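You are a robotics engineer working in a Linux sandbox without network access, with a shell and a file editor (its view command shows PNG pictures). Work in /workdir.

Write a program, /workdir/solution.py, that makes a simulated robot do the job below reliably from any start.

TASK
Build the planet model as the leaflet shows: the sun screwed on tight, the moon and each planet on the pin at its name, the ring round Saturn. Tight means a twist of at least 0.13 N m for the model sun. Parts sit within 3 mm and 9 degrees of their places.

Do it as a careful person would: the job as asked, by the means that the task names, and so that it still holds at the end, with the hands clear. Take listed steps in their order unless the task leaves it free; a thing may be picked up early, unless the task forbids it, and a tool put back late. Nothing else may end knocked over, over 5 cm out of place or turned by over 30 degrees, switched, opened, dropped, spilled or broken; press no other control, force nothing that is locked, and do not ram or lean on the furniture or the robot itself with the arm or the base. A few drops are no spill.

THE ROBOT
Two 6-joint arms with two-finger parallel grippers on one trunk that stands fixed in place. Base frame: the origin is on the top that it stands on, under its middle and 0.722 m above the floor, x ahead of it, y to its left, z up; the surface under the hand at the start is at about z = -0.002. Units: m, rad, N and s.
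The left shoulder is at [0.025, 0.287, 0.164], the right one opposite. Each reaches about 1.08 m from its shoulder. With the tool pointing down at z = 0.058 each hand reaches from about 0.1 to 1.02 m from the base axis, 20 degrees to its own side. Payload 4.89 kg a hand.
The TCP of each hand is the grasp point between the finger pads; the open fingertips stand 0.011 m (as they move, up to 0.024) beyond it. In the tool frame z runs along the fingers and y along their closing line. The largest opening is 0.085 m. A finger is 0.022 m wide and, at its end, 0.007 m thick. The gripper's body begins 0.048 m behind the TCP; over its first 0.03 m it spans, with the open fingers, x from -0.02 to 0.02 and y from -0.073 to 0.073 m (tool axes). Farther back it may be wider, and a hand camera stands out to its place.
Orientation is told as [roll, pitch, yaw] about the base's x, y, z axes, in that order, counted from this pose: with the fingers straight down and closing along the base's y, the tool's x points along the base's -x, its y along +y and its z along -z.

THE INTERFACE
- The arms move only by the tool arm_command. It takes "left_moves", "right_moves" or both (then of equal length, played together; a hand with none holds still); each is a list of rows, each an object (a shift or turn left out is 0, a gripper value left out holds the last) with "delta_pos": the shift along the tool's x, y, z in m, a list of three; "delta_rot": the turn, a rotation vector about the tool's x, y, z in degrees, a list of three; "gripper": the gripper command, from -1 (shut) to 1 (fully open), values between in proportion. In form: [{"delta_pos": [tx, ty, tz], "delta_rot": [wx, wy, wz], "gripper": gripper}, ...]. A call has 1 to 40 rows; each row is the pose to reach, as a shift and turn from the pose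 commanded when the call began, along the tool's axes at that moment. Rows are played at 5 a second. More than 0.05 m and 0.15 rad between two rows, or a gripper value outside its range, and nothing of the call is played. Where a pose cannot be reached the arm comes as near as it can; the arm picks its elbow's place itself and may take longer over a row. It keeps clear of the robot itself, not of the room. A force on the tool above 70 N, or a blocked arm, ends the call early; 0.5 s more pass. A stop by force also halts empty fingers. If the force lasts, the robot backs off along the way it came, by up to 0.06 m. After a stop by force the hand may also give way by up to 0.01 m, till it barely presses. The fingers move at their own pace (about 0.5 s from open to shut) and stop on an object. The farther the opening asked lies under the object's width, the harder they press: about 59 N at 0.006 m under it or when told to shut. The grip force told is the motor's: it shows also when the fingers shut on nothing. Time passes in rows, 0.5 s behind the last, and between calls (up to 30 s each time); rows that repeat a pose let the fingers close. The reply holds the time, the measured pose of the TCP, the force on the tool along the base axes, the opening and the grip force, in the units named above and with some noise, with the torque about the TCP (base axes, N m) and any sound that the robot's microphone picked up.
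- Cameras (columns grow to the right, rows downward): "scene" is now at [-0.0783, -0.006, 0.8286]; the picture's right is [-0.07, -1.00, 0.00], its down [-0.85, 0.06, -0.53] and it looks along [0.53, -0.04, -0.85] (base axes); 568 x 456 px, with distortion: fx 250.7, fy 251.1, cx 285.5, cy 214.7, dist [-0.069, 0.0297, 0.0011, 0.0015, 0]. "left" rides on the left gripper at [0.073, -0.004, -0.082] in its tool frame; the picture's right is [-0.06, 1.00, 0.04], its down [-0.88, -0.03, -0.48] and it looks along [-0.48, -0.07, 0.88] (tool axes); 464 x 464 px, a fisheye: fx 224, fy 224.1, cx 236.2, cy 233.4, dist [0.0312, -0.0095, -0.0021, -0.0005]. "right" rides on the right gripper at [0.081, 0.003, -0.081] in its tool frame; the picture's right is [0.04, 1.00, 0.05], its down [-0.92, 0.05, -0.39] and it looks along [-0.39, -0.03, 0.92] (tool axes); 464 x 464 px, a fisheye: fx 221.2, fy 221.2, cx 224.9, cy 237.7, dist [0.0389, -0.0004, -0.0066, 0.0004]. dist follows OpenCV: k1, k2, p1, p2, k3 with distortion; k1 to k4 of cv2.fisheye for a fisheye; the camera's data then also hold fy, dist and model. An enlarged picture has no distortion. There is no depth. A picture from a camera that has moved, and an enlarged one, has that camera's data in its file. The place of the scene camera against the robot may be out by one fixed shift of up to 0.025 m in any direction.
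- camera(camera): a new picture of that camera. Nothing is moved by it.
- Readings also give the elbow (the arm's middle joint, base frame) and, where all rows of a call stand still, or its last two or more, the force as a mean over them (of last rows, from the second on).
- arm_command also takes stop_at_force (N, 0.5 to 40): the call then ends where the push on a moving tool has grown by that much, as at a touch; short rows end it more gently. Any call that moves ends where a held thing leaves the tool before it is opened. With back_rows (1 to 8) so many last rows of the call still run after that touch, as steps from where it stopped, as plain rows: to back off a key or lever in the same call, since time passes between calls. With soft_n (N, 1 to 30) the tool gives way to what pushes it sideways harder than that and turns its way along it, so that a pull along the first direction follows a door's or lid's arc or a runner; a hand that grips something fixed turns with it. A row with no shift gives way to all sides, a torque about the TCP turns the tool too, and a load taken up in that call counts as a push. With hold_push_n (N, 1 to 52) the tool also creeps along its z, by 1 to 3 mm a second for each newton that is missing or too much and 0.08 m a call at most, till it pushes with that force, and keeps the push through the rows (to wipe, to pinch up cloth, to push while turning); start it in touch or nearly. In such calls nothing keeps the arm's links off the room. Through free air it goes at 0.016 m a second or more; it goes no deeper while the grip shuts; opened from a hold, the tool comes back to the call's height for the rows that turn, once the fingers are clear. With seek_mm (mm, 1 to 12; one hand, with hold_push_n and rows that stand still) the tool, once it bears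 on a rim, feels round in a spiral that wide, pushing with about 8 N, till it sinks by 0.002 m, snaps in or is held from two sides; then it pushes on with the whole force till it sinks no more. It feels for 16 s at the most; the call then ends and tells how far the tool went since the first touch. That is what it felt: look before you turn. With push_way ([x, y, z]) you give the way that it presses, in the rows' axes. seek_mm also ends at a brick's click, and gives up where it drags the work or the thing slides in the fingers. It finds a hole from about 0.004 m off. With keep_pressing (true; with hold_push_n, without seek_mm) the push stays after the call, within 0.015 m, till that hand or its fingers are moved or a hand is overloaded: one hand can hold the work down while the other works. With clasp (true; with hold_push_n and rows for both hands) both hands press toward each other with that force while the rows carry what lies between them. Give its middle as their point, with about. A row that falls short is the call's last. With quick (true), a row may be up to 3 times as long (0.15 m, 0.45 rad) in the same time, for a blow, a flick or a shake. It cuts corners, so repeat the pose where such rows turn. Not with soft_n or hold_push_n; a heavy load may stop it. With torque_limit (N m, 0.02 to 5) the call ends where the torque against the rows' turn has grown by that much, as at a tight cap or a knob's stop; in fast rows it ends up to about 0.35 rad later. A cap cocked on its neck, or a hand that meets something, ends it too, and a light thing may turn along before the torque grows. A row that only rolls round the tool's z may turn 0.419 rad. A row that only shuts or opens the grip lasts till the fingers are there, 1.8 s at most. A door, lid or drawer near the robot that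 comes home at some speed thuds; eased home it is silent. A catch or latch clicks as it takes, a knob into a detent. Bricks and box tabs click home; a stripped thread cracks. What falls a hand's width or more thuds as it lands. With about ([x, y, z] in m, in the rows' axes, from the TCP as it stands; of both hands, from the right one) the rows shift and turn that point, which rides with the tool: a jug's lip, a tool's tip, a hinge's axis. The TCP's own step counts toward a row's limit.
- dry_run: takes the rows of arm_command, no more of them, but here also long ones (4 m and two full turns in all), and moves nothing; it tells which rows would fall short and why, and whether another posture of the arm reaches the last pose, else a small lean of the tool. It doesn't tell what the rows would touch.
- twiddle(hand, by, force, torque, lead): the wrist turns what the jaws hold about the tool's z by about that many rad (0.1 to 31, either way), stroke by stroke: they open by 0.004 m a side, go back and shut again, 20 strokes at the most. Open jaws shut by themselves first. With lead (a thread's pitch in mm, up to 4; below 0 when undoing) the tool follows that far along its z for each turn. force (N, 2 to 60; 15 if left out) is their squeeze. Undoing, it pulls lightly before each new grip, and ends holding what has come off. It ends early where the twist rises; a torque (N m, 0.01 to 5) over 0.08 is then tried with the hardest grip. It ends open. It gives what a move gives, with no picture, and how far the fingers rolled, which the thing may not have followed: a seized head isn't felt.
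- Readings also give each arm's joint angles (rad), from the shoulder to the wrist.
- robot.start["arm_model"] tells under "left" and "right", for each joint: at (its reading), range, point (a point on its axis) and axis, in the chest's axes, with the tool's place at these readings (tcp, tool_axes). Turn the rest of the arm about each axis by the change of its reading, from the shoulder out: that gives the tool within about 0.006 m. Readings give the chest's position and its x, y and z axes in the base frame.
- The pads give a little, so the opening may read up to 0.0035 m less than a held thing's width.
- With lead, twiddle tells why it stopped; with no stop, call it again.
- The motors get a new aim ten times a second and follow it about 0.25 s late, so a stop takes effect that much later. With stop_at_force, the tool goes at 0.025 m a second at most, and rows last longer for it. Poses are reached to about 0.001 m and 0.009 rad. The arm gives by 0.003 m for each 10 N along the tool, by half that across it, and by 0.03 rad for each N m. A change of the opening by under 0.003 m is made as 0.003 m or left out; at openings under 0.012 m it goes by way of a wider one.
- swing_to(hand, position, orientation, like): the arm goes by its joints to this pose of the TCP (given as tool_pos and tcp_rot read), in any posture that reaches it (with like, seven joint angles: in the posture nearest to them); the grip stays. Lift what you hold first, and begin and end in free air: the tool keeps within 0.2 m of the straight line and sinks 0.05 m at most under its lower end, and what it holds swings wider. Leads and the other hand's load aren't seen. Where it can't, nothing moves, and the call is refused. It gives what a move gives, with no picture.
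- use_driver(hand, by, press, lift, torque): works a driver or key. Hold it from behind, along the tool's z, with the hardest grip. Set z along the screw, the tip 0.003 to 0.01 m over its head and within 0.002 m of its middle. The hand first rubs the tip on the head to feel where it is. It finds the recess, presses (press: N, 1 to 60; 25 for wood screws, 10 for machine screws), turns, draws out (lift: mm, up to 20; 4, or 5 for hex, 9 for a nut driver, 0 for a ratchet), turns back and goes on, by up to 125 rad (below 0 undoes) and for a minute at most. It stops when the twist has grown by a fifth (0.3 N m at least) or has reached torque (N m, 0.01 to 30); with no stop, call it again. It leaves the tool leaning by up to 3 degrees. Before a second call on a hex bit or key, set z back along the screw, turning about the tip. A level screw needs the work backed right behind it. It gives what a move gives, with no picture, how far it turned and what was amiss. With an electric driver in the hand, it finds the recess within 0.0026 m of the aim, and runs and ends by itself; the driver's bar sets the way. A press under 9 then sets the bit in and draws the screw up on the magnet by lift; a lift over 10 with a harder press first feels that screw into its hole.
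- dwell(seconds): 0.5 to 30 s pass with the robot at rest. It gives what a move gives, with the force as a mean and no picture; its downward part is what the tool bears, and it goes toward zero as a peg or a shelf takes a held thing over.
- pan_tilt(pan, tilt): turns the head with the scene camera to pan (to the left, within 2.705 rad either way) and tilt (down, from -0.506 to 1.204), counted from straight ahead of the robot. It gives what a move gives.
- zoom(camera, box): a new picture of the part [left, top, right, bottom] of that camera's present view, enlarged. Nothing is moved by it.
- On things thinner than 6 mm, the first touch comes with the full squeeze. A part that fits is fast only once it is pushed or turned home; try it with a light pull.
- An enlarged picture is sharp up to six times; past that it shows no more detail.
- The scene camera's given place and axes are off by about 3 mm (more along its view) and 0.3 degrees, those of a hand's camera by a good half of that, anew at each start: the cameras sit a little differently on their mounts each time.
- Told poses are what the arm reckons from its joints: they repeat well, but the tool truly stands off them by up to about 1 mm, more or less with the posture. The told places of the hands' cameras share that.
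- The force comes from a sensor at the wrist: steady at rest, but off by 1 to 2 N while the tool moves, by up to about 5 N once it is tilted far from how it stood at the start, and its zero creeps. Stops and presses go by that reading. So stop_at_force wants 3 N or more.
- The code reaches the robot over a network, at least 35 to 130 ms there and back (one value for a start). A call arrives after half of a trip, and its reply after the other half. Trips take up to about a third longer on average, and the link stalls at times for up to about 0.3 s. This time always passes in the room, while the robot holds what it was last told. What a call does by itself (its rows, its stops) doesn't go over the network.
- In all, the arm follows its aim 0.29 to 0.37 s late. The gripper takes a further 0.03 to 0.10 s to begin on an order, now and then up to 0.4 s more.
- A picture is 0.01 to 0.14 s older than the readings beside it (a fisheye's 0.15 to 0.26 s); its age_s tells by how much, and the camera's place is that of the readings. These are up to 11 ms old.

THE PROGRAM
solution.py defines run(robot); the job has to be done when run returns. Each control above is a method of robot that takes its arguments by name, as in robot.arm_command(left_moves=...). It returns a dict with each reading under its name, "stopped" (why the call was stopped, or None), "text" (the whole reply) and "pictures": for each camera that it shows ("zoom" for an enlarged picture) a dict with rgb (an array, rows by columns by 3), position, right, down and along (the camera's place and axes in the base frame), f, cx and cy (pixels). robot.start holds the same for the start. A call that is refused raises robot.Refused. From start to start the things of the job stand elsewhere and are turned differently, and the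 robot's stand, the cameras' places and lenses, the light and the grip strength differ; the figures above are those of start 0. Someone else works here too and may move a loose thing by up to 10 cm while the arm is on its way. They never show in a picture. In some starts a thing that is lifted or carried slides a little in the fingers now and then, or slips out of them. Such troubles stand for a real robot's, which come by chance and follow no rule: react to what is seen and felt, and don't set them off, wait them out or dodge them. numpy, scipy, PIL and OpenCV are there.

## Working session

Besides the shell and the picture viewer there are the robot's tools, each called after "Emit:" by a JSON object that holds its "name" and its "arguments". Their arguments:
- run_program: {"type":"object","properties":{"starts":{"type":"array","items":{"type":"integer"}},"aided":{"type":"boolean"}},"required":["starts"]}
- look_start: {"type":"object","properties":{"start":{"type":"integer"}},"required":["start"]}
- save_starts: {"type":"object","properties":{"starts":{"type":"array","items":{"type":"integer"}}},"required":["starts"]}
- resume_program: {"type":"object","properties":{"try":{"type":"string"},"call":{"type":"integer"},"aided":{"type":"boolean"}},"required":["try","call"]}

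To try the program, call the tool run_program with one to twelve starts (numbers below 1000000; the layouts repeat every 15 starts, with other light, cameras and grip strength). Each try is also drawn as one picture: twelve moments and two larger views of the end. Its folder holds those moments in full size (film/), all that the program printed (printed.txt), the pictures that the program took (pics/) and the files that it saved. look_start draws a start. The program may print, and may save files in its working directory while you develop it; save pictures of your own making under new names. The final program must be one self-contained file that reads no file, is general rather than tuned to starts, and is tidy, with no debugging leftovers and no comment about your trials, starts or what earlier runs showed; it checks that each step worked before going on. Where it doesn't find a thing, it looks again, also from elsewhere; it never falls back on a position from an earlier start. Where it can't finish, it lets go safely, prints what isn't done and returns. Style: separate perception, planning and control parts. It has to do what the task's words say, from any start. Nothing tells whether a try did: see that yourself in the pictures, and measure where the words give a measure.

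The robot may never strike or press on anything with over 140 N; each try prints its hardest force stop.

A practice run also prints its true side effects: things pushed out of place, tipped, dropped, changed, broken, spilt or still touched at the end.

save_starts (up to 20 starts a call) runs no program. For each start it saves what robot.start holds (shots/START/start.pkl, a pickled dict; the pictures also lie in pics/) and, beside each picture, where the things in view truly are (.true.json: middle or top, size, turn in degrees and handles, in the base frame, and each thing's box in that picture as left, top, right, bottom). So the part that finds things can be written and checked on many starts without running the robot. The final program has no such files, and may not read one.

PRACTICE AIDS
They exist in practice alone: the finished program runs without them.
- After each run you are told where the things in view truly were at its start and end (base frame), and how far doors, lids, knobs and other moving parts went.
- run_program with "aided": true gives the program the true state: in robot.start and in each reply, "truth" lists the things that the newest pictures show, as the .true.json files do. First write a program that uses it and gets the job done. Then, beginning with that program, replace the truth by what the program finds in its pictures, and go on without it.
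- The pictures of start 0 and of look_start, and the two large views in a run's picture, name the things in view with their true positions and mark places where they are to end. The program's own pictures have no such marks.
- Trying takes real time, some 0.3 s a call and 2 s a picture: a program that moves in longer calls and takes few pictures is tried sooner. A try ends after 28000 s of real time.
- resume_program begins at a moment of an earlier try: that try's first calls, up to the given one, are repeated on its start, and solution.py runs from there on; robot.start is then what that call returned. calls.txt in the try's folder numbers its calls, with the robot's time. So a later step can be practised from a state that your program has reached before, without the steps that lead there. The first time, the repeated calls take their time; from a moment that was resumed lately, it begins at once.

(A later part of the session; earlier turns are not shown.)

```bash
cd /workdir && cat src/b_kit.py; cat src/h_control.py
```

```text
# ======================================================================================
# The kit, at its nominal size; the size of the one at hand is measured on its base
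# ======================================================================================

BOARD_SIZE = np.array([800, 320]) * MM
BOARD_HEIGHT = 9 * MM
BOARD_COLOUR = (95, 120, 100)
BLOCK_SIZE = np.array([88, 32]) * MM    # of the racks in which the rods wait, two in each
BLOCK_HEIGHT = 16 * MM
BASE_SIZE = np.array([330, 180]) * MM
BASE_HEIGHT = 20 * MM
POST_SITES = {"sun": (-123, 0), "Mercury": (-75, -45), "Venus": (-53, 48), "Earth": (-21, -30),
              "moon": (8, -68), "Mars": (3, 45)}
HOLE_SITES = {"Jupiter": (43, -40), "Saturn": (73, 45), "Uranus": (111, -45), "Neptune": (140, 30)}
SITES = {name: np.array([*site, 0]) * MM for name, site in {**POST_SITES, **HOLE_SITES}.items()}
POST_HEIGHT, POST_RADIUS, SUN_POST_RADIUS = 18 * MM, 4.4 * MM, 8 * MM
PIN_HEIGHT, PIN_RADIUS, STUD_RADIUS = 9 * MM, 2.5 * MM, 4 * MM
HOLE_DEPTH, HOLE_RADIUS = 15 * MM, 6.25 * MM
THREAD_PITCH = 1.25 * MM
WOOD = (165, 105, 48)


@dataclass(frozen=True)
class Form:
    """The shape of a part, measured from its centre: the point of its axis where it is gripped."""
    radius: float
    foot: float     # from the centre down to the underside
    rack: float     # height of the underside over the board while the part waits there
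    waist = 0.0     # from the centre up to the middle of the body
    shank = 0.0     # how far below the centre it can be gripped as well
    slants = np.radians(np.arange(0, 181, 10))      # at which it can be set down

    def scaled(self, scale):
        return type(self)(*(scale * length for length in astuple(self)))

    def bared(self):
        """The shape as it shows when it stands in no hole."""
        return self

    def plain(self):
        """The shape to look for when it is not known which way the part lies."""
        return self.bared()

    def height(self, axis):
        """How high the centre lies over a level floor when the axis points this way."""
        return self.foot * abs(axis[2]) + self.radius * norm(axis * LEVEL)

    def resting(self, spots, axis):
        """Where the centre is when the part lies on spots of a floor with its axis this way."""
        return spots + self.height(axis) * UP - self.waist * axis * LEVEL

    def resting_axes(self):
        """The axes with which to look for the part after a fall."""
        return [UP]

    @property
    def width(self):
        return 2 * self.radius

    @property
    def extent(self):
        """The radius that a picture from above has to cover."""
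        return max(self.width / 2, 0.7 * self.foot)


@dataclass(frozen=True)
class Ball(Form):
    """A sphere with a small flat underneath, in which the hole for the pin lies."""
    engagement = PIN_HEIGHT

    def plain(self):
        return Ball(self.radius, self.radius, self.rack)

    def height(self, axis):
        past_flat = slant(axis) - np.arccos(self.foot / self.radius)
        return self.radius * np.cos(min(past_flat, 0.0))

    def contour(self, centre, axis, eye, count):
        outline = Contour.sphere(centre, self.radius, eye, count)
        return outline.only((centre[..., None, :] - outline.points) @ axis < self.foot)

    def face(self, centre, axis, eye):
        """Points at most of which the eye sees the part's colour, whichever way it lies."""
        return Contour.sphere(centre, 0.75 * self.radius, eye, 11).points

    def bulk(self, centre, axis):
        """Spheres, as rows of x, y, z and radius, that fill the part."""
        return spheres([centre], self.width / 2)

    def rack_bulk(self, spot, along):
        """Spheres that fill what the part waits on at this spot of the board."""
        return spheres([spot + self.rack * UP], self.rack)


@dataclass(frozen=True)
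class Underside(Form):
    """Of a ball, only the disc of bare wood round the mouth of its hole."""
    mouth: float

    def contour(self, centre, axis, eye, count):
        return (Contour.circle(centre - self.foot * axis, self.radius, axis, count)
                + Contour.circle(centre - self.foot * axis, self.mouth, axis, count))

    def face(self, centre, axis, eye):
        outer, inner = np.split(self.contour(centre, axis, eye, 9).points, 2, -2)
        return (outer + inner) / 2


@dataclass(frozen=True)
class FlangedBall(Ball):
    """A ball with a ledge just under its equator, on which the ring comes to lie."""
    flange: float
    ledge: float    # from the centre down to the top of the flange, which is as thick

    @property
    def width(self):
        return 2 * self.flange

    @property
    def shelf(self):
        """From the centre up to where the next part lies."""
        return -self.ledge

    def height(self, axis):
        return max(super().height(axis),
                   self.flange * norm(axis * LEVEL) + 1.5 * self.ledge * axis[2])

    def contour(self, centre, axis, eye, count):
        dome = super().contour(centre, axis, eye, count)
        rim = (Contour.rim(centre - self.ledge * axis, self.flange, axis, eye, count)
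               + Contour.rim(centre - 2 * self.ledge * axis, self.flange, -axis, eye, count))
        return (dome.only((centre[..., None, :] - dome.points) @ axis < self.ledge)
                + rim.only(~rim.behind(centre, self.radius, eye)))


@dataclass(frozen=True)
class Rod(Form):
    """A round rod with a pin on its shoulder."""
    neck: float = 10 * MM   # from the centre up to the shoulder
    pin_radius: float = PIN_RADIUS
    pin_height: float = PIN_HEIGHT
    sunk: float = HOLE_DEPTH
    engagement = HOLE_DEPTH
    slants = np.radians([0, 90])

    @property
    def shelf(self):
        return self.neck

    @property
    def shank(self):
        return min(self.foot - 5 * MM, 40 * MM)

    @property
    def waist(self):
        return (self.neck - self.foot) / 2

    def bared(self):
        return replace(self, sunk=0.0)

    def resting_axes(self):
        level = heading(np.radians(np.arange(0, 360, 12)))
        return [UP, *level[:15], *unit(level + 0.45 * UP)]

    def contour(self, centre, axis, eye, count):
        shoulder, end = centre + self.neck * axis, centre - (self.foot - self.sunk) * axis
        return (Contour.flanks(shoulder, end, self.radius, eye, count)
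                + Contour.rim(shoulder, self.radius, axis, eye, count // 2)
                + Contour.rim(end, 0.92 * self.radius, -axis, eye, count // 3).only(not self.sunk)
                + pin_contour(shoulder, self.pin_radius, self.pin_height, axis, eye, count // 3))

    def face(self, centre, axis, eye):
        return np.linspace(centre + self.neck * axis / 2, centre - self.foot * axis / 2, 7, axis=-2)

    def bulk(self, centre, axis):
        heights = np.linspace(self.radius / 2 - self.foot, self.neck + self.pin_height / 2, 9)
        return spheres(centre + heights[:, None] * axis, 1.1 * self.radius)

    def rack_bulk(self, spot, along):
        offsets = np.array([-9, 0, 9])[:, None] * MM * along
        return spheres(spot + offsets + 7 * MM * UP, 15 * MM)


@dataclass(frozen=True)
class Ring(Form):
    """A flat ring."""
    bore: float
    engagement = 14 * MM

    def resting_axes(self):
        return directions(80)[:14]

    def contour(self, centre, axis, eye, count):
        top = centre + self.foot * axis
        return (Contour.circle(top, self.radius, axis, count)
                + Contour.circle(top, self.bore, axis, count // 2)
                + Contour.rim(centre - self.foot * axis, self.radius, -axis, eye, count))

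    def face(self, centre, axis, eye):
        return Contour.circle(centre + self.foot * axis, (self.radius + self.bore) / 2, axis,
                              11).points

    def bulk(self, centre, axis):
        middle = Contour.circle(centre, (self.radius + self.bore) / 2, axis, 16)
        return spheres(middle.points, (self.radius - self.bore) / 2)

    def rack_bulk(self, spot, along):
        return spheres(grid(spot + self.rack / 2 * UP, self.bore, 9 * MM), self.rack)


def pin_contour(shoulder, radius, height, axis, eye, count):
    """The flanks of a pin, up to where its tip tapers."""
    return Contour.flanks(shoulder + 0.15 * height * axis, shoulder + 0.75 * height * axis, radius,
                          eye, count)


@dataclass(eq=False)
class Part:
    """A part of the model, and what is known of where it is."""
    name: str
    site: str
    form: Form
    colour: tuple
    centre: np.ndarray = None
    axis: np.ndarray = field(default_factory=lambda: UP)
    doubtful: bool = False      # it may have moved since it was last seen
    tumbled: bool = False       # it has lain loose, so its hole may point any way
    mounted: bool = False

    @property
    def screwed(self):
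        return self.name == "sun"

    @property
    def middle(self):
        return self.centre + self.form.waist * self.axis

    def bulk(self):
        return self.form.bulk(self.centre, self.axis)


def kit_parts(scale):
    """The parts in the order of the leaflet's steps."""
    def ball(name, radius, foot, colour, rack=7):
        return Part(name, name, Ball(radius, foot, rack).scaled(scale * MM), colour)

    def rod(site, foot):
        return Part(f"the rod of {site}", site, Rod(6 * MM, foot * MM, 3 * MM).scaled(scale), WOOD)

    return [ball("sun", 27, 24, (225, 165, 25), rack=0),
            ball("Mercury", 9.25, 7.75, (128, 122, 114)),
            ball("Venus", 12.5, 11, (210, 185, 135)),
            ball("Earth", 13.5, 11.9, (45, 100, 165)),
            ball("moon", 8, 5.8, (208, 202, 190)),
            ball("Mars", 11, 9.35, (200, 75, 46)),
            rod("Jupiter", 65), rod("Saturn", 65), rod("Uranus", 38), rod("Neptune", 38),
            ball("Jupiter", 23.5, 20.9, (208, 158, 100)),
            Part("Saturn", "Saturn", FlangedBall(19, 16.9, 7, 21.9, 2).scaled(scale * MM),
                 (228, 195, 120)),
            ball("Uranus", 15.5, 13.8, (128, 205, 187)),
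            ball("Neptune", 15, 13.3, (86, 80, 192)),
            Part("the ring", "Saturn", Ring(28.75, 2, 8, 19.5).scaled(scale * MM), (235, 175, 70))]


class Base(Slab):
    """The top of the model's base, with its orbits, posts and holes."""

    @property
    def scale(self):
        return self.size[0] / BASE_SIZE[0]

    def site(self, name, height=0.0):
        """The point at a nominal height over the place that bears this name."""
        return self.to_room(self.scale * (SITES[name] + height * UP))

    def contour(self, eye, taken=()):
        """What shows of the base, but for the posts and holes at the sites that are taken."""
        corners = self.to_room(np.array([(1, 1, 0), (-1, 1, 0), (-1, -1, 0), (1, -1, 0)])
                               * np.r_[self.size / 2, 0])
        pieces = [Contour.segment(start, end, 40).only(np.cross(end - start, eye - start)[2] > 0)
                  for start, end in zip(corners, np.roll(corners, -1, 0))]
        for name in SITES:
            if name not in ("sun", "moon"):
                radius = norm(self.site(name) - self.site("sun"))
                count = int(norm(SITES[name] - SITES["sun"]) / MM)
                orbit = Contour.circle(self.site("sun"), radius, UP, count)
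                pieces.append(replace(orbit, drawn=orbit.shown)
                              .only(self.beyond(orbit.points) < -5 * MM))
            if name not in taken:
                pieces.append(self.site_contour(name, eye, 16))
        return sum(pieces[1:], pieces[0])

    def site_contour(self, name, eye, count):
        if name in HOLE_SITES:
            return Contour.circle(self.site(name), self.scale * HOLE_RADIUS, UP, 2 * count)
        post, pin = (SUN_POST_RADIUS, STUD_RADIUS) if name == "sun" else (POST_RADIUS, PIN_RADIUS)
        shoulder = self.site(name, POST_HEIGHT)
        return (Contour.circle(shoulder, self.scale * post, UP, count)
                + Contour.flanks(shoulder, self.site(name), self.scale * post, eye, count)
                + pin_contour(shoulder, self.scale * pin, self.scale * PIN_HEIGHT, UP, eye,
                              count // 2))


# ======================================================================================
# Control
# ======================================================================================

class Arm:
    """Moves one arm and keeps its newest readings."""

    def __init__(self, robot, side):
        self.robot, self.side, self.readings = robot, side, robot.start

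    def _read(self, name):
        return np.array(self.readings[f"{self.side}_{name}"])

    @property
    def pose(self):
        axes = Rotation.from_euler("xyz", self._read("tcp_rot")).as_matrix() @ FINGERS_DOWN
        joints = self._read("joint angles")
        return Pose.of(self._read("tool_pos"), axes, yaw_near=joints[6] - joints[0])

    @property
    def opening(self):
        return float(self._read("gripper_width"))

    @property
    def twist(self):
        """The torque against a clockwise turn, as seen from above."""
        return self._read("ft_torque")[2]

    def _play(self, rows, **options):
        try:
            self.readings = self.robot.arm_command(**{f"{self.side}_moves": rows}, **options)
        except self.robot.Refused as refusal:
            raise Trouble(f"a move was refused: {refusal}") from refusal
        return self.readings["stopped"]

    def follow(self, poses, **options):
        """Go through the poses; returns why the arm stopped early, if it did."""
        for first in range(0, len(poses), 40):
            start = self.pose
            rows = [{"delta_pos": start.to_tool(pose.pos).tolist(),
                     "delta_rot": np.degrees(rotation_vector(start.axes.T @ pose.axes)).tolist()}
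                    for pose in poses[first:first + 40]]
            if self._play(rows, **options):
                break
        return self.readings["stopped"]

    def go(self, *goals, stride=0.04, **options):
        """Go straight from goal to goal; returns why the arm stopped early, if it did."""
        legs = zip([self.pose, *goals], goals)
        return self.follow([pose for start, goal in legs for pose in start.steps_to(goal, stride)],
                           **options)

    def settle(self, goal):
        """Close the last small gap to a goal."""
        for _ in range(3):
            if norm((self.pose.pos - goal.pos) * (1, 1, 0.5)) > 0.7 * MM:
                self.go(goal, stride=5 * MM)

    def press_down(self, force, seconds):
        self._play([{}] * (5 * seconds), hold_push_n=force,
                   push_way=(-UP @ self.pose.axes).tolist())

    def set_opening(self, opening):
        self._play([{"gripper": float(np.clip(2 * opening / FULL_OPENING - 1, -1, 1))}])

    def rest(self, seconds=0.5):
        self.readings = self.robot.dwell(seconds=seconds)


class Eye:
    """Takes enlarged pictures with the camera of one hand."""

    def __init__(self, robot, arm):
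        self.robot, self.arm = robot, arm
        self.fisheye = robot.camera(camera=arm.side)["pictures"][arm.side]
        lens = Lens.of(self.fisheye)
        self.place = arm.pose.to_tool(lens.pos)
        self.axes = arm.pose.axes.T @ lens.axes
        self.mount_error = np.zeros(6)

    def covers(self, pose, target):
        """Whether the target is well within the picture when the hand has this pose."""
        return slant(unit(pose.to_tool(target) - self.place) @ self.axes) < 0.5

    def _box_round(self, target, radius):
        """The part of the fisheye picture that shows a sphere."""
        local = (self.arm.pose.to_tool(target) - self.place) @ self.axes
        rim = Contour.circle(local, radius, unit(local), 16).points
        rim[:, 2] = np.maximum(rim[:, 2], 0.4 * norm(rim))
        data = self.fisheye
        matrix = np.array([[data["f"], 0, data["cx"]], [0, data["fy"], data["cy"]], [0, 0, 1]])
        pixels = cv2.fisheye.distortPoints((rim[:, :2] / rim[:, 2:])[None], matrix,
                                           np.array(data["dist"], float))[0]
        pixels = np.clip(pixels, 0, data["rgb"].shape[1::-1])
        return [*pixels.min(0).tolist(), *pixels.max(0).tolist()]

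    def look(self, target, radius):
        """A view of a sphere round the target."""
        self.arm.rest()
        try:
            reply = self.robot.zoom(camera=self.arm.side, box=self._box_round(target, radius))
        except self.robot.Refused as refusal:
            raise Trouble(f"a picture was refused: {refusal}") from refusal
        picture = reply["pictures"]["zoom"]
        return View(picture["rgb"], Lens.of(picture).remounted(self.mount_error), self.arm.pose,
                    HandShape(self.arm.opening, self.place))


class Rig:
    """The working arm with its camera, what it holds, and what is known of the scene."""
    PARKED = tilted(np.array([0.32, -0.11, 0.82]), 0.55, -1.5)
    WATCHING = tilted(np.array([0.36, -0.06, 0.4]), 0.7, -1.0)
    CLEAR_HEIGHT = 0.36

    def __init__(self, robot):
        self.arm, self.idle_arm = Arm(robot, "left"), Arm(robot, "right")
        self.eye, self.idle_eye = Eye(robot, self.arm), Eye(robot, self.idle_arm)
        self.reach = Reach(robot.start)
        self.scene = self.planner = self.hold = None

    @property
    def hand(self):
        return HandShape(self.arm.opening, self.eye.place)

    def gets_over(self, spot):
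        """Whether the hand can work over this spot, clear of the trunk."""
        return self.reach.allows(Pose(spot, 0.0)) and spot[0] > 0.2

    def raise_arms(self):
        for arm in (self.idle_arm, self.arm):
            arm.go(arm.pose.moved(max(0.0, self.CLEAR_HEIGHT - arm.pose.pos[2]) * UP))
        self.idle_arm.go(self.PARKED)

    def travel(self, goal):
        """Go to a pose through free air."""
        if self.planner:
            stopped = self.arm.follow(self.planner.way(self.arm.pose, goal, self.hand, self.hold))
        else:
            stopped = self.arm.go(goal)
        if stopped or norm(self.arm.pose.pos - goal.pos) > 8 * MM:
            raise Trouble(f"the arm did not get to its goal ({stopped})")
```

```bash
cd /workdir && cat dev/dv.py dev/trace.py dev/ed.py mk.sh dev/sum.sh; cat dev/x_fault.py dev/x_lean.py; ls dev; ls runs | tail -30; ls runs/047_start90 | head
```

```text
import glob,pickle,sys,json,time
sys.path.insert(0,'/workdir/dev')
from ut import lay,get,tile,load
for f in sorted(glob.glob('/workdir/src/[a-h]_*.py')): exec(compile(open(f).read(),f,'exec'))
np.set_printoptions(precision=4,suppress=True,linewidth=200)
def mkview(r,err=None):
    rgb,l,p,o,pl=r[:5];rgb=rgb if rgb.ndim==3 else cv2.imdecode(rgb,1);L=Lens(*l)
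    v=View(rgb,L if err is None else L.remounted(err),Pose(*p),HandShape(o,pl)).behind(r[6] if len(r)>6 else (),globals().get('base'));v.rgb=rgb;return v
def draw(v,cons,lens=None,mask=True):
    im=v.rgb.copy();lens=lens or v.lens
    if mask:
        cs,_=cv2.findContours(v.by_hand|np.uint8(v.free_range<9),cv2.RETR_LIST,cv2.CHAIN_APPROX_SIMPLE);cv2.drawContours(im,cs,-1,(255,0,255),1)
    for c in cons:
        px=lens.project(c.points)
        for q in px[c.shown&v.shows(c.points,px)]: cv2.circle(im,tuple((q*16).astype(int)),16,(255,0,0),-1,cv2.LINE_AA,4)
    return im
def loadrun(r):
    d=pickle.load(open(glob.glob(f'/workdir/runs/{r}/data.pkl')[0],'rb'))
    class L:
        def __getitem__(s,i): return mkview(d['raw'][i]) if not isinstance(i,slice) else [mkview(r) for r in d['raw'][i]]
    return d,L()


_run = run
def run(robot):
    import pickle, time, traceback
    log = open('log.txt', 'w'); real = robot; raw = []; st = dict(n=0, depth=0, truth={}, t=0); events = []
    def P(*a): print('  ' * st['depth'] + ' '.join(map(str, a)), file=log, flush=True)
    def mm(v): return (np.asarray(v) * 1000).round(1).tolist()
    def fmt(x):
        if isinstance(x, Part): return x.name
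        if isinstance(x, Pose): return f'Pose({mm(x.pos)},{x.yaw:.2f},{np.degrees(norm(x.lean)):.0f})'
        if isinstance(x, Base): return f'Base({mm(x.centre)},{np.degrees(x.yaw):.2f},{x.scale:.4f})'
        if isinstance(x, Slab): return f'Slab({mm(x.centre)},{np.degrees(x.yaw):.2f})'
        if isinstance(x, Hold): return f'Hold({x.part.name},{mm(x.centre)},{x.axis.round(3).tolist()})'
        if isinstance(x, Sighting): return f'Seen({mm(x.centre)},{x.axis.round(3).tolist()},{x.merit:.2f})'
        if isinstance(x, np.ndarray): return str(mm(x)) if x.size < 7 else '..'
        if isinstance(x, View): return f'v{x.n}'
        if isinstance(x, (tuple, list)): return '(' + ','.join(map(fmt, x[:8])) + ')'
        if isinstance(x, (float, np.floating)): return f'{x:.4g}'
        return str(x) if isinstance(x, (int, str, bool, np.bool_, type(None))) else ''
    def note(tr):
        for t in tr:
            old = st['truth'].setdefault(t['name'], [])
            new = (t['centre'], t.get('tilt'))
            if not any(norm(np.subtract(o[0], new[0])) < 0.0009 and o[1] == new[1] for o in old):
                if old and ('model' in t['name'] or 'rod' in t['name'] or 'ring' in t['name'] or 'leaflet' in t['name']): P('   TRUTH', t['name'], t['centre'], 'tilt', t.get('tilt'), 'yaw', t.get('yaw'), t.get('foot_top_z'))
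                old.append(new); del old[:-(3 if 'rod' in t['name'] else 1)]
    class Spy:
        def __getattr__(s, n):
            a = getattr(real, n)
            if n in ('start', 'Refused'): return a
            def f(**k):
                r = a(**k); st['n'] += 1
                if 'left_tool_pos' in r:
                    st['t'] = r['time']; h = 'right' if 'right_moves' in k else 'left'
                    ex = [l for l in r['text'].split('\n') if not l.startswith(('left_', 'right_', 'time', 'chest', 'head', 'left joints', 'right joints'))]
                    P(f"#{st['n']} {r['time']} {n[:5]}", *[(len(b) if 'moves' in a else f'{a[:4]}={b}') for a, b in k.items() if a not in ('push_way', 'seconds', 'hand')], mm(r[h + '_tool_pos']), 'F', r[h + '_contact_force'], 'w', mm(r[h + '_gripper_width']), 'T', r[h + '_ft_torque'][2], *[l.replace('(left hand): the force on the tool changed by as much as was asked; the commanded pose now lies on the row\'s line, as far along as the tool got','FORCE') for l in ex])
                held = None
                if 'truth' in r and r.get('left_gripper_force', 0) > 10 and 'b' in st:
                    ax = Rotation.from_euler('xyz', r['left_tcp_rot']).as_matrix() @ FINGERS_DOWN
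                    c = [(norm((np.subtract(t['centre'], r['left_tool_pos']) @ ax - (0, 0, 0.02)) * (1, 1, 0.6)), i) for i, t in enumerate(r['truth']) if 'base' not in t['name']]
                    if c and min(c)[0] < 0.05 and r['left_gripper_width'] > 0.003:
                        held = r['truth'][min(c)[1]]; loc = np.subtract(held['centre'], r['left_tool_pos']) @ ax
                        o = st.get('held')
                        if o is None or o[0] != held['name']: P('   HELD', held['name'], mm(loc), held.get('tilt')); st['held'] = (held['name'], loc, held.get('tilt') or 0)
                        elif norm(o[1] - loc) > 0.0017 or abs((held.get('tilt') or 0) - o[2]) > 1: P('   SLID', held['name'], mm(o[1]), o[2], '->', mm(loc), held.get('tilt')); st['held'] = (held['name'], loc, held.get('tilt') or 0)
                elif 'left_gripper_force' in r: st['held'] = None
                note([t for t in r.get('truth', []) if t is not held])
                if 'truth' in r: st['last'] = r['truth']
                return r
            return f
    note(real.start.get('truth', []))
    init = View.__init__
    def rec(self, *a):
        init(self, *a); self.n = len(raw); raw.append((cv2.imencode('.png', a[0])[1], astuple(a[1]), astuple(a[2]), a[3].opening, st['b'].eye.place, st.get('last'), np.zeros((0, 4))))
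    View.__init__ = rec
    behind = View.behind
    def beh(self, hiding, base):
        raw[self.n] = raw[self.n][:6] + (np.array(hiding),); return behind(self, hiding, base)
    View.behind = beh
    def traced(f, name):
        def g(*a, **k):
            if a and isinstance(a[0], (Builder, Scout)): st['b'] = a[0].rig
            leaf = not (a and isinstance(a[0], (Builder, Scout))); t = time.process_time()
            if not leaf: P('>', name, *map(fmt, a[1:]))
            st['depth'] += 1
            try: r = f(*a, **k)
            except Trouble as e: P('TROUBLE', e); raise
            finally: st['depth'] -= 1
            if leaf: P('=', name, *map(fmt, a), '->', fmt(r), f'({time.process_time() - t:.1f}s)')
            elif r is not None: P('<', name, fmt(r))
            return r
        return g
    st['P'] = P; spy = Spy()
    if 'experiment' in globals(): experiment(st, spy)
    for C in (Builder, Scout):
      for n, f in list(vars(C).items()):
        if callable(f) and n not in ('__init__', 'viewpoint', 'look', 'masked', 'look_round', 'holds', 'check_grip', 'build', 'mount'): setattr(C, n, traced(f, n))
    for n in ('grasp', 'parking'): setattr(Planner, n, traced(getattr(Planner, n), n))
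    for n in ('spot_base', 'recognise_base', 'calibrate', 'find_board', 'track_base', 'find_near', 'find_racked', 'find_fallen', 'find_lie', 'find_held', 'find_shown'): globals()[n] = traced(globals()[n], n)
    try: _run(spy)
    finally:
        b = st.get('b'); sc = b and b.scene
        pickle.dump(dict(raw=raw, base=sc and astuple(sc.base), board=sc and astuple(sc.board), err=b and b.eye.mount_error), open('data.pkl', 'wb'))
def sub(f,a,b):
    f='/workdir/'+f;s=open(f).read()
    if s.count(a)!=1: return print('FAILED sub',f,repr(a[:70]),s.count(a))
    open(f,'w').write(s.replace(a,b))
def between(f,a,z,b):
    "replace from a up to (not including) z; z=None: to the end"
    f='/workdir/'+f;s=open(f).read()
    if s.count(a)!=1 or (z and z not in s[s.index(a)+1:]):
        open('/tmp/failed_%d.txt'%len(b),'w').write(b);return print('FAILED between',f,repr(a[:70]),s.count(a),'/tmp/failed_%d.txt'%len(b))
    i=s.index(a); j=len(s) if z is None else s.index(z,i+1); open(f,'w').write(s[:i]+b+s[j:])
cd /workdir; cat src/[a-z]_*.py dev/trace.py $1 > solution.py; python3 -m py_compile solution.py
# condensed log of the troubled parts
for r in "$@"; do echo "== $r"; grep -E "FAULT|SLID|^ {0,2}TROUBLE|find_lie|find_shown.*Seen|find_fallen|parking|> search|thud" runs/$r/log.txt | grep -v "SLID model saturn.* [23][0-9]\.[0-9]\] 0 ->" | sed -E 's/\(v[v0-9,]*\)//; s/^ *//; s/#([0-9]+) .*(heard.*)/#\1 \2/; s/Hold\(//; s/Pose\([^)]*\) ->/->/' | cut -c1-150; done


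def experiment(st, robot):
    rng = np.random.default_rng(int(robot.start['left_tool_pos'][0] * 1e5) + 1)
    names = [p.name for p in kit_parts(1)]
    todo = list(rng.choice(names, 3, replace=False))
    follow = Arm.follow; insert = Builder.insert; armed = []
    def ins(self, part, pose):
        if part.name in todo: todo.remove(part.name); armed.append(part)
        return insert(self, part, pose)
    def fol(self, poses, **o):
        if not armed: return follow(self, poses, **o)
        part = armed.pop(); poses = poses[:40]; start = self.pose; k = rng.integers(0, len(poses) - 2)
        rows = [{"delta_pos": start.to_tool(p.pos).tolist(), "delta_rot": np.degrees(rotation_vector(start.axes.T @ p.axes)).tolist()} for p in poses]
        rows[k]['gripper'] = 2 * (part.form.width + 0.008) / FULL_OPENING - 1; rows[k + 2]['gripper'] = -1
        print('FAULT', part.name); st['P']('FAULT', part.name, k, len(poses))
        return self._play(rows)
    Builder.insert = ins; Arm.follow = fol


def experiment(st, robot):
    rng = np.random.default_rng(int(robot.start['left_tool_pos'][0] * 1e5) + 1)
    let = Builder.let_go; todo = ['Jupiter', 'Saturn', 'the ring', 'Neptune', 'the rod of Saturn']
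    def lg(self, part):
        if part.name in todo and self.scene.at_seat(part):
            todo.remove(part.name); arm = self.arm; here = arm.pose
            arm.set_opening(part.form.width + self.planner.JAW_GAP)
            far = self.planner.JAW_GAP / 2 + 0.075 * (part.centre[2] - self.scene.base.centre[2] + 0.01)
            arm.go(here.moved(rng.choice([-1, 1]) * far * here.axes[:, 1]), stride=MM); arm.go(here, stride=MM)
            print('FAULT lean', part.name); st['P']('FAULT lean')
        return let(self, part)
    Builder.let_go = lg
cal.py
cal2.py
chk.py
dv.py
e1.py
e2.py
e3.py
e4.py
e5.py
e6.py
e7.py
e8.py
e9.py
ed.py
ex.py
held.py
hue.py
hue2.py
kit1.py
lib0.py
mc.py
pl.py
reach.py
sf.py
sum.sh
sup.py
sup2.py
sup3.py
sv.py
t1.py
t2.py
t3.py
t4.py
t5.py
trace.py
ut.py
x_balls.py
x_drop.py
x_fault.py
x_lean.py
x_lost.py
x_park.py
x_shift.py
034_start77
034_start83
034_start86
035_start100
035_start86
035_start87
035_start91
036_start91
037_start91
038_start91
039_start91
040_start91
041_start200
041_start201
041_start202
041_start203
041_start204
041_start205
041_start206
041_start207
042_start202
042_start88
043_start88
044_start88
045_start88
046_start88
047_start88
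047_start89
047_start90
047_start92
calls.txt
data.pkl
film
film.png
log.txt
pics
printed.txt
solution.py
```

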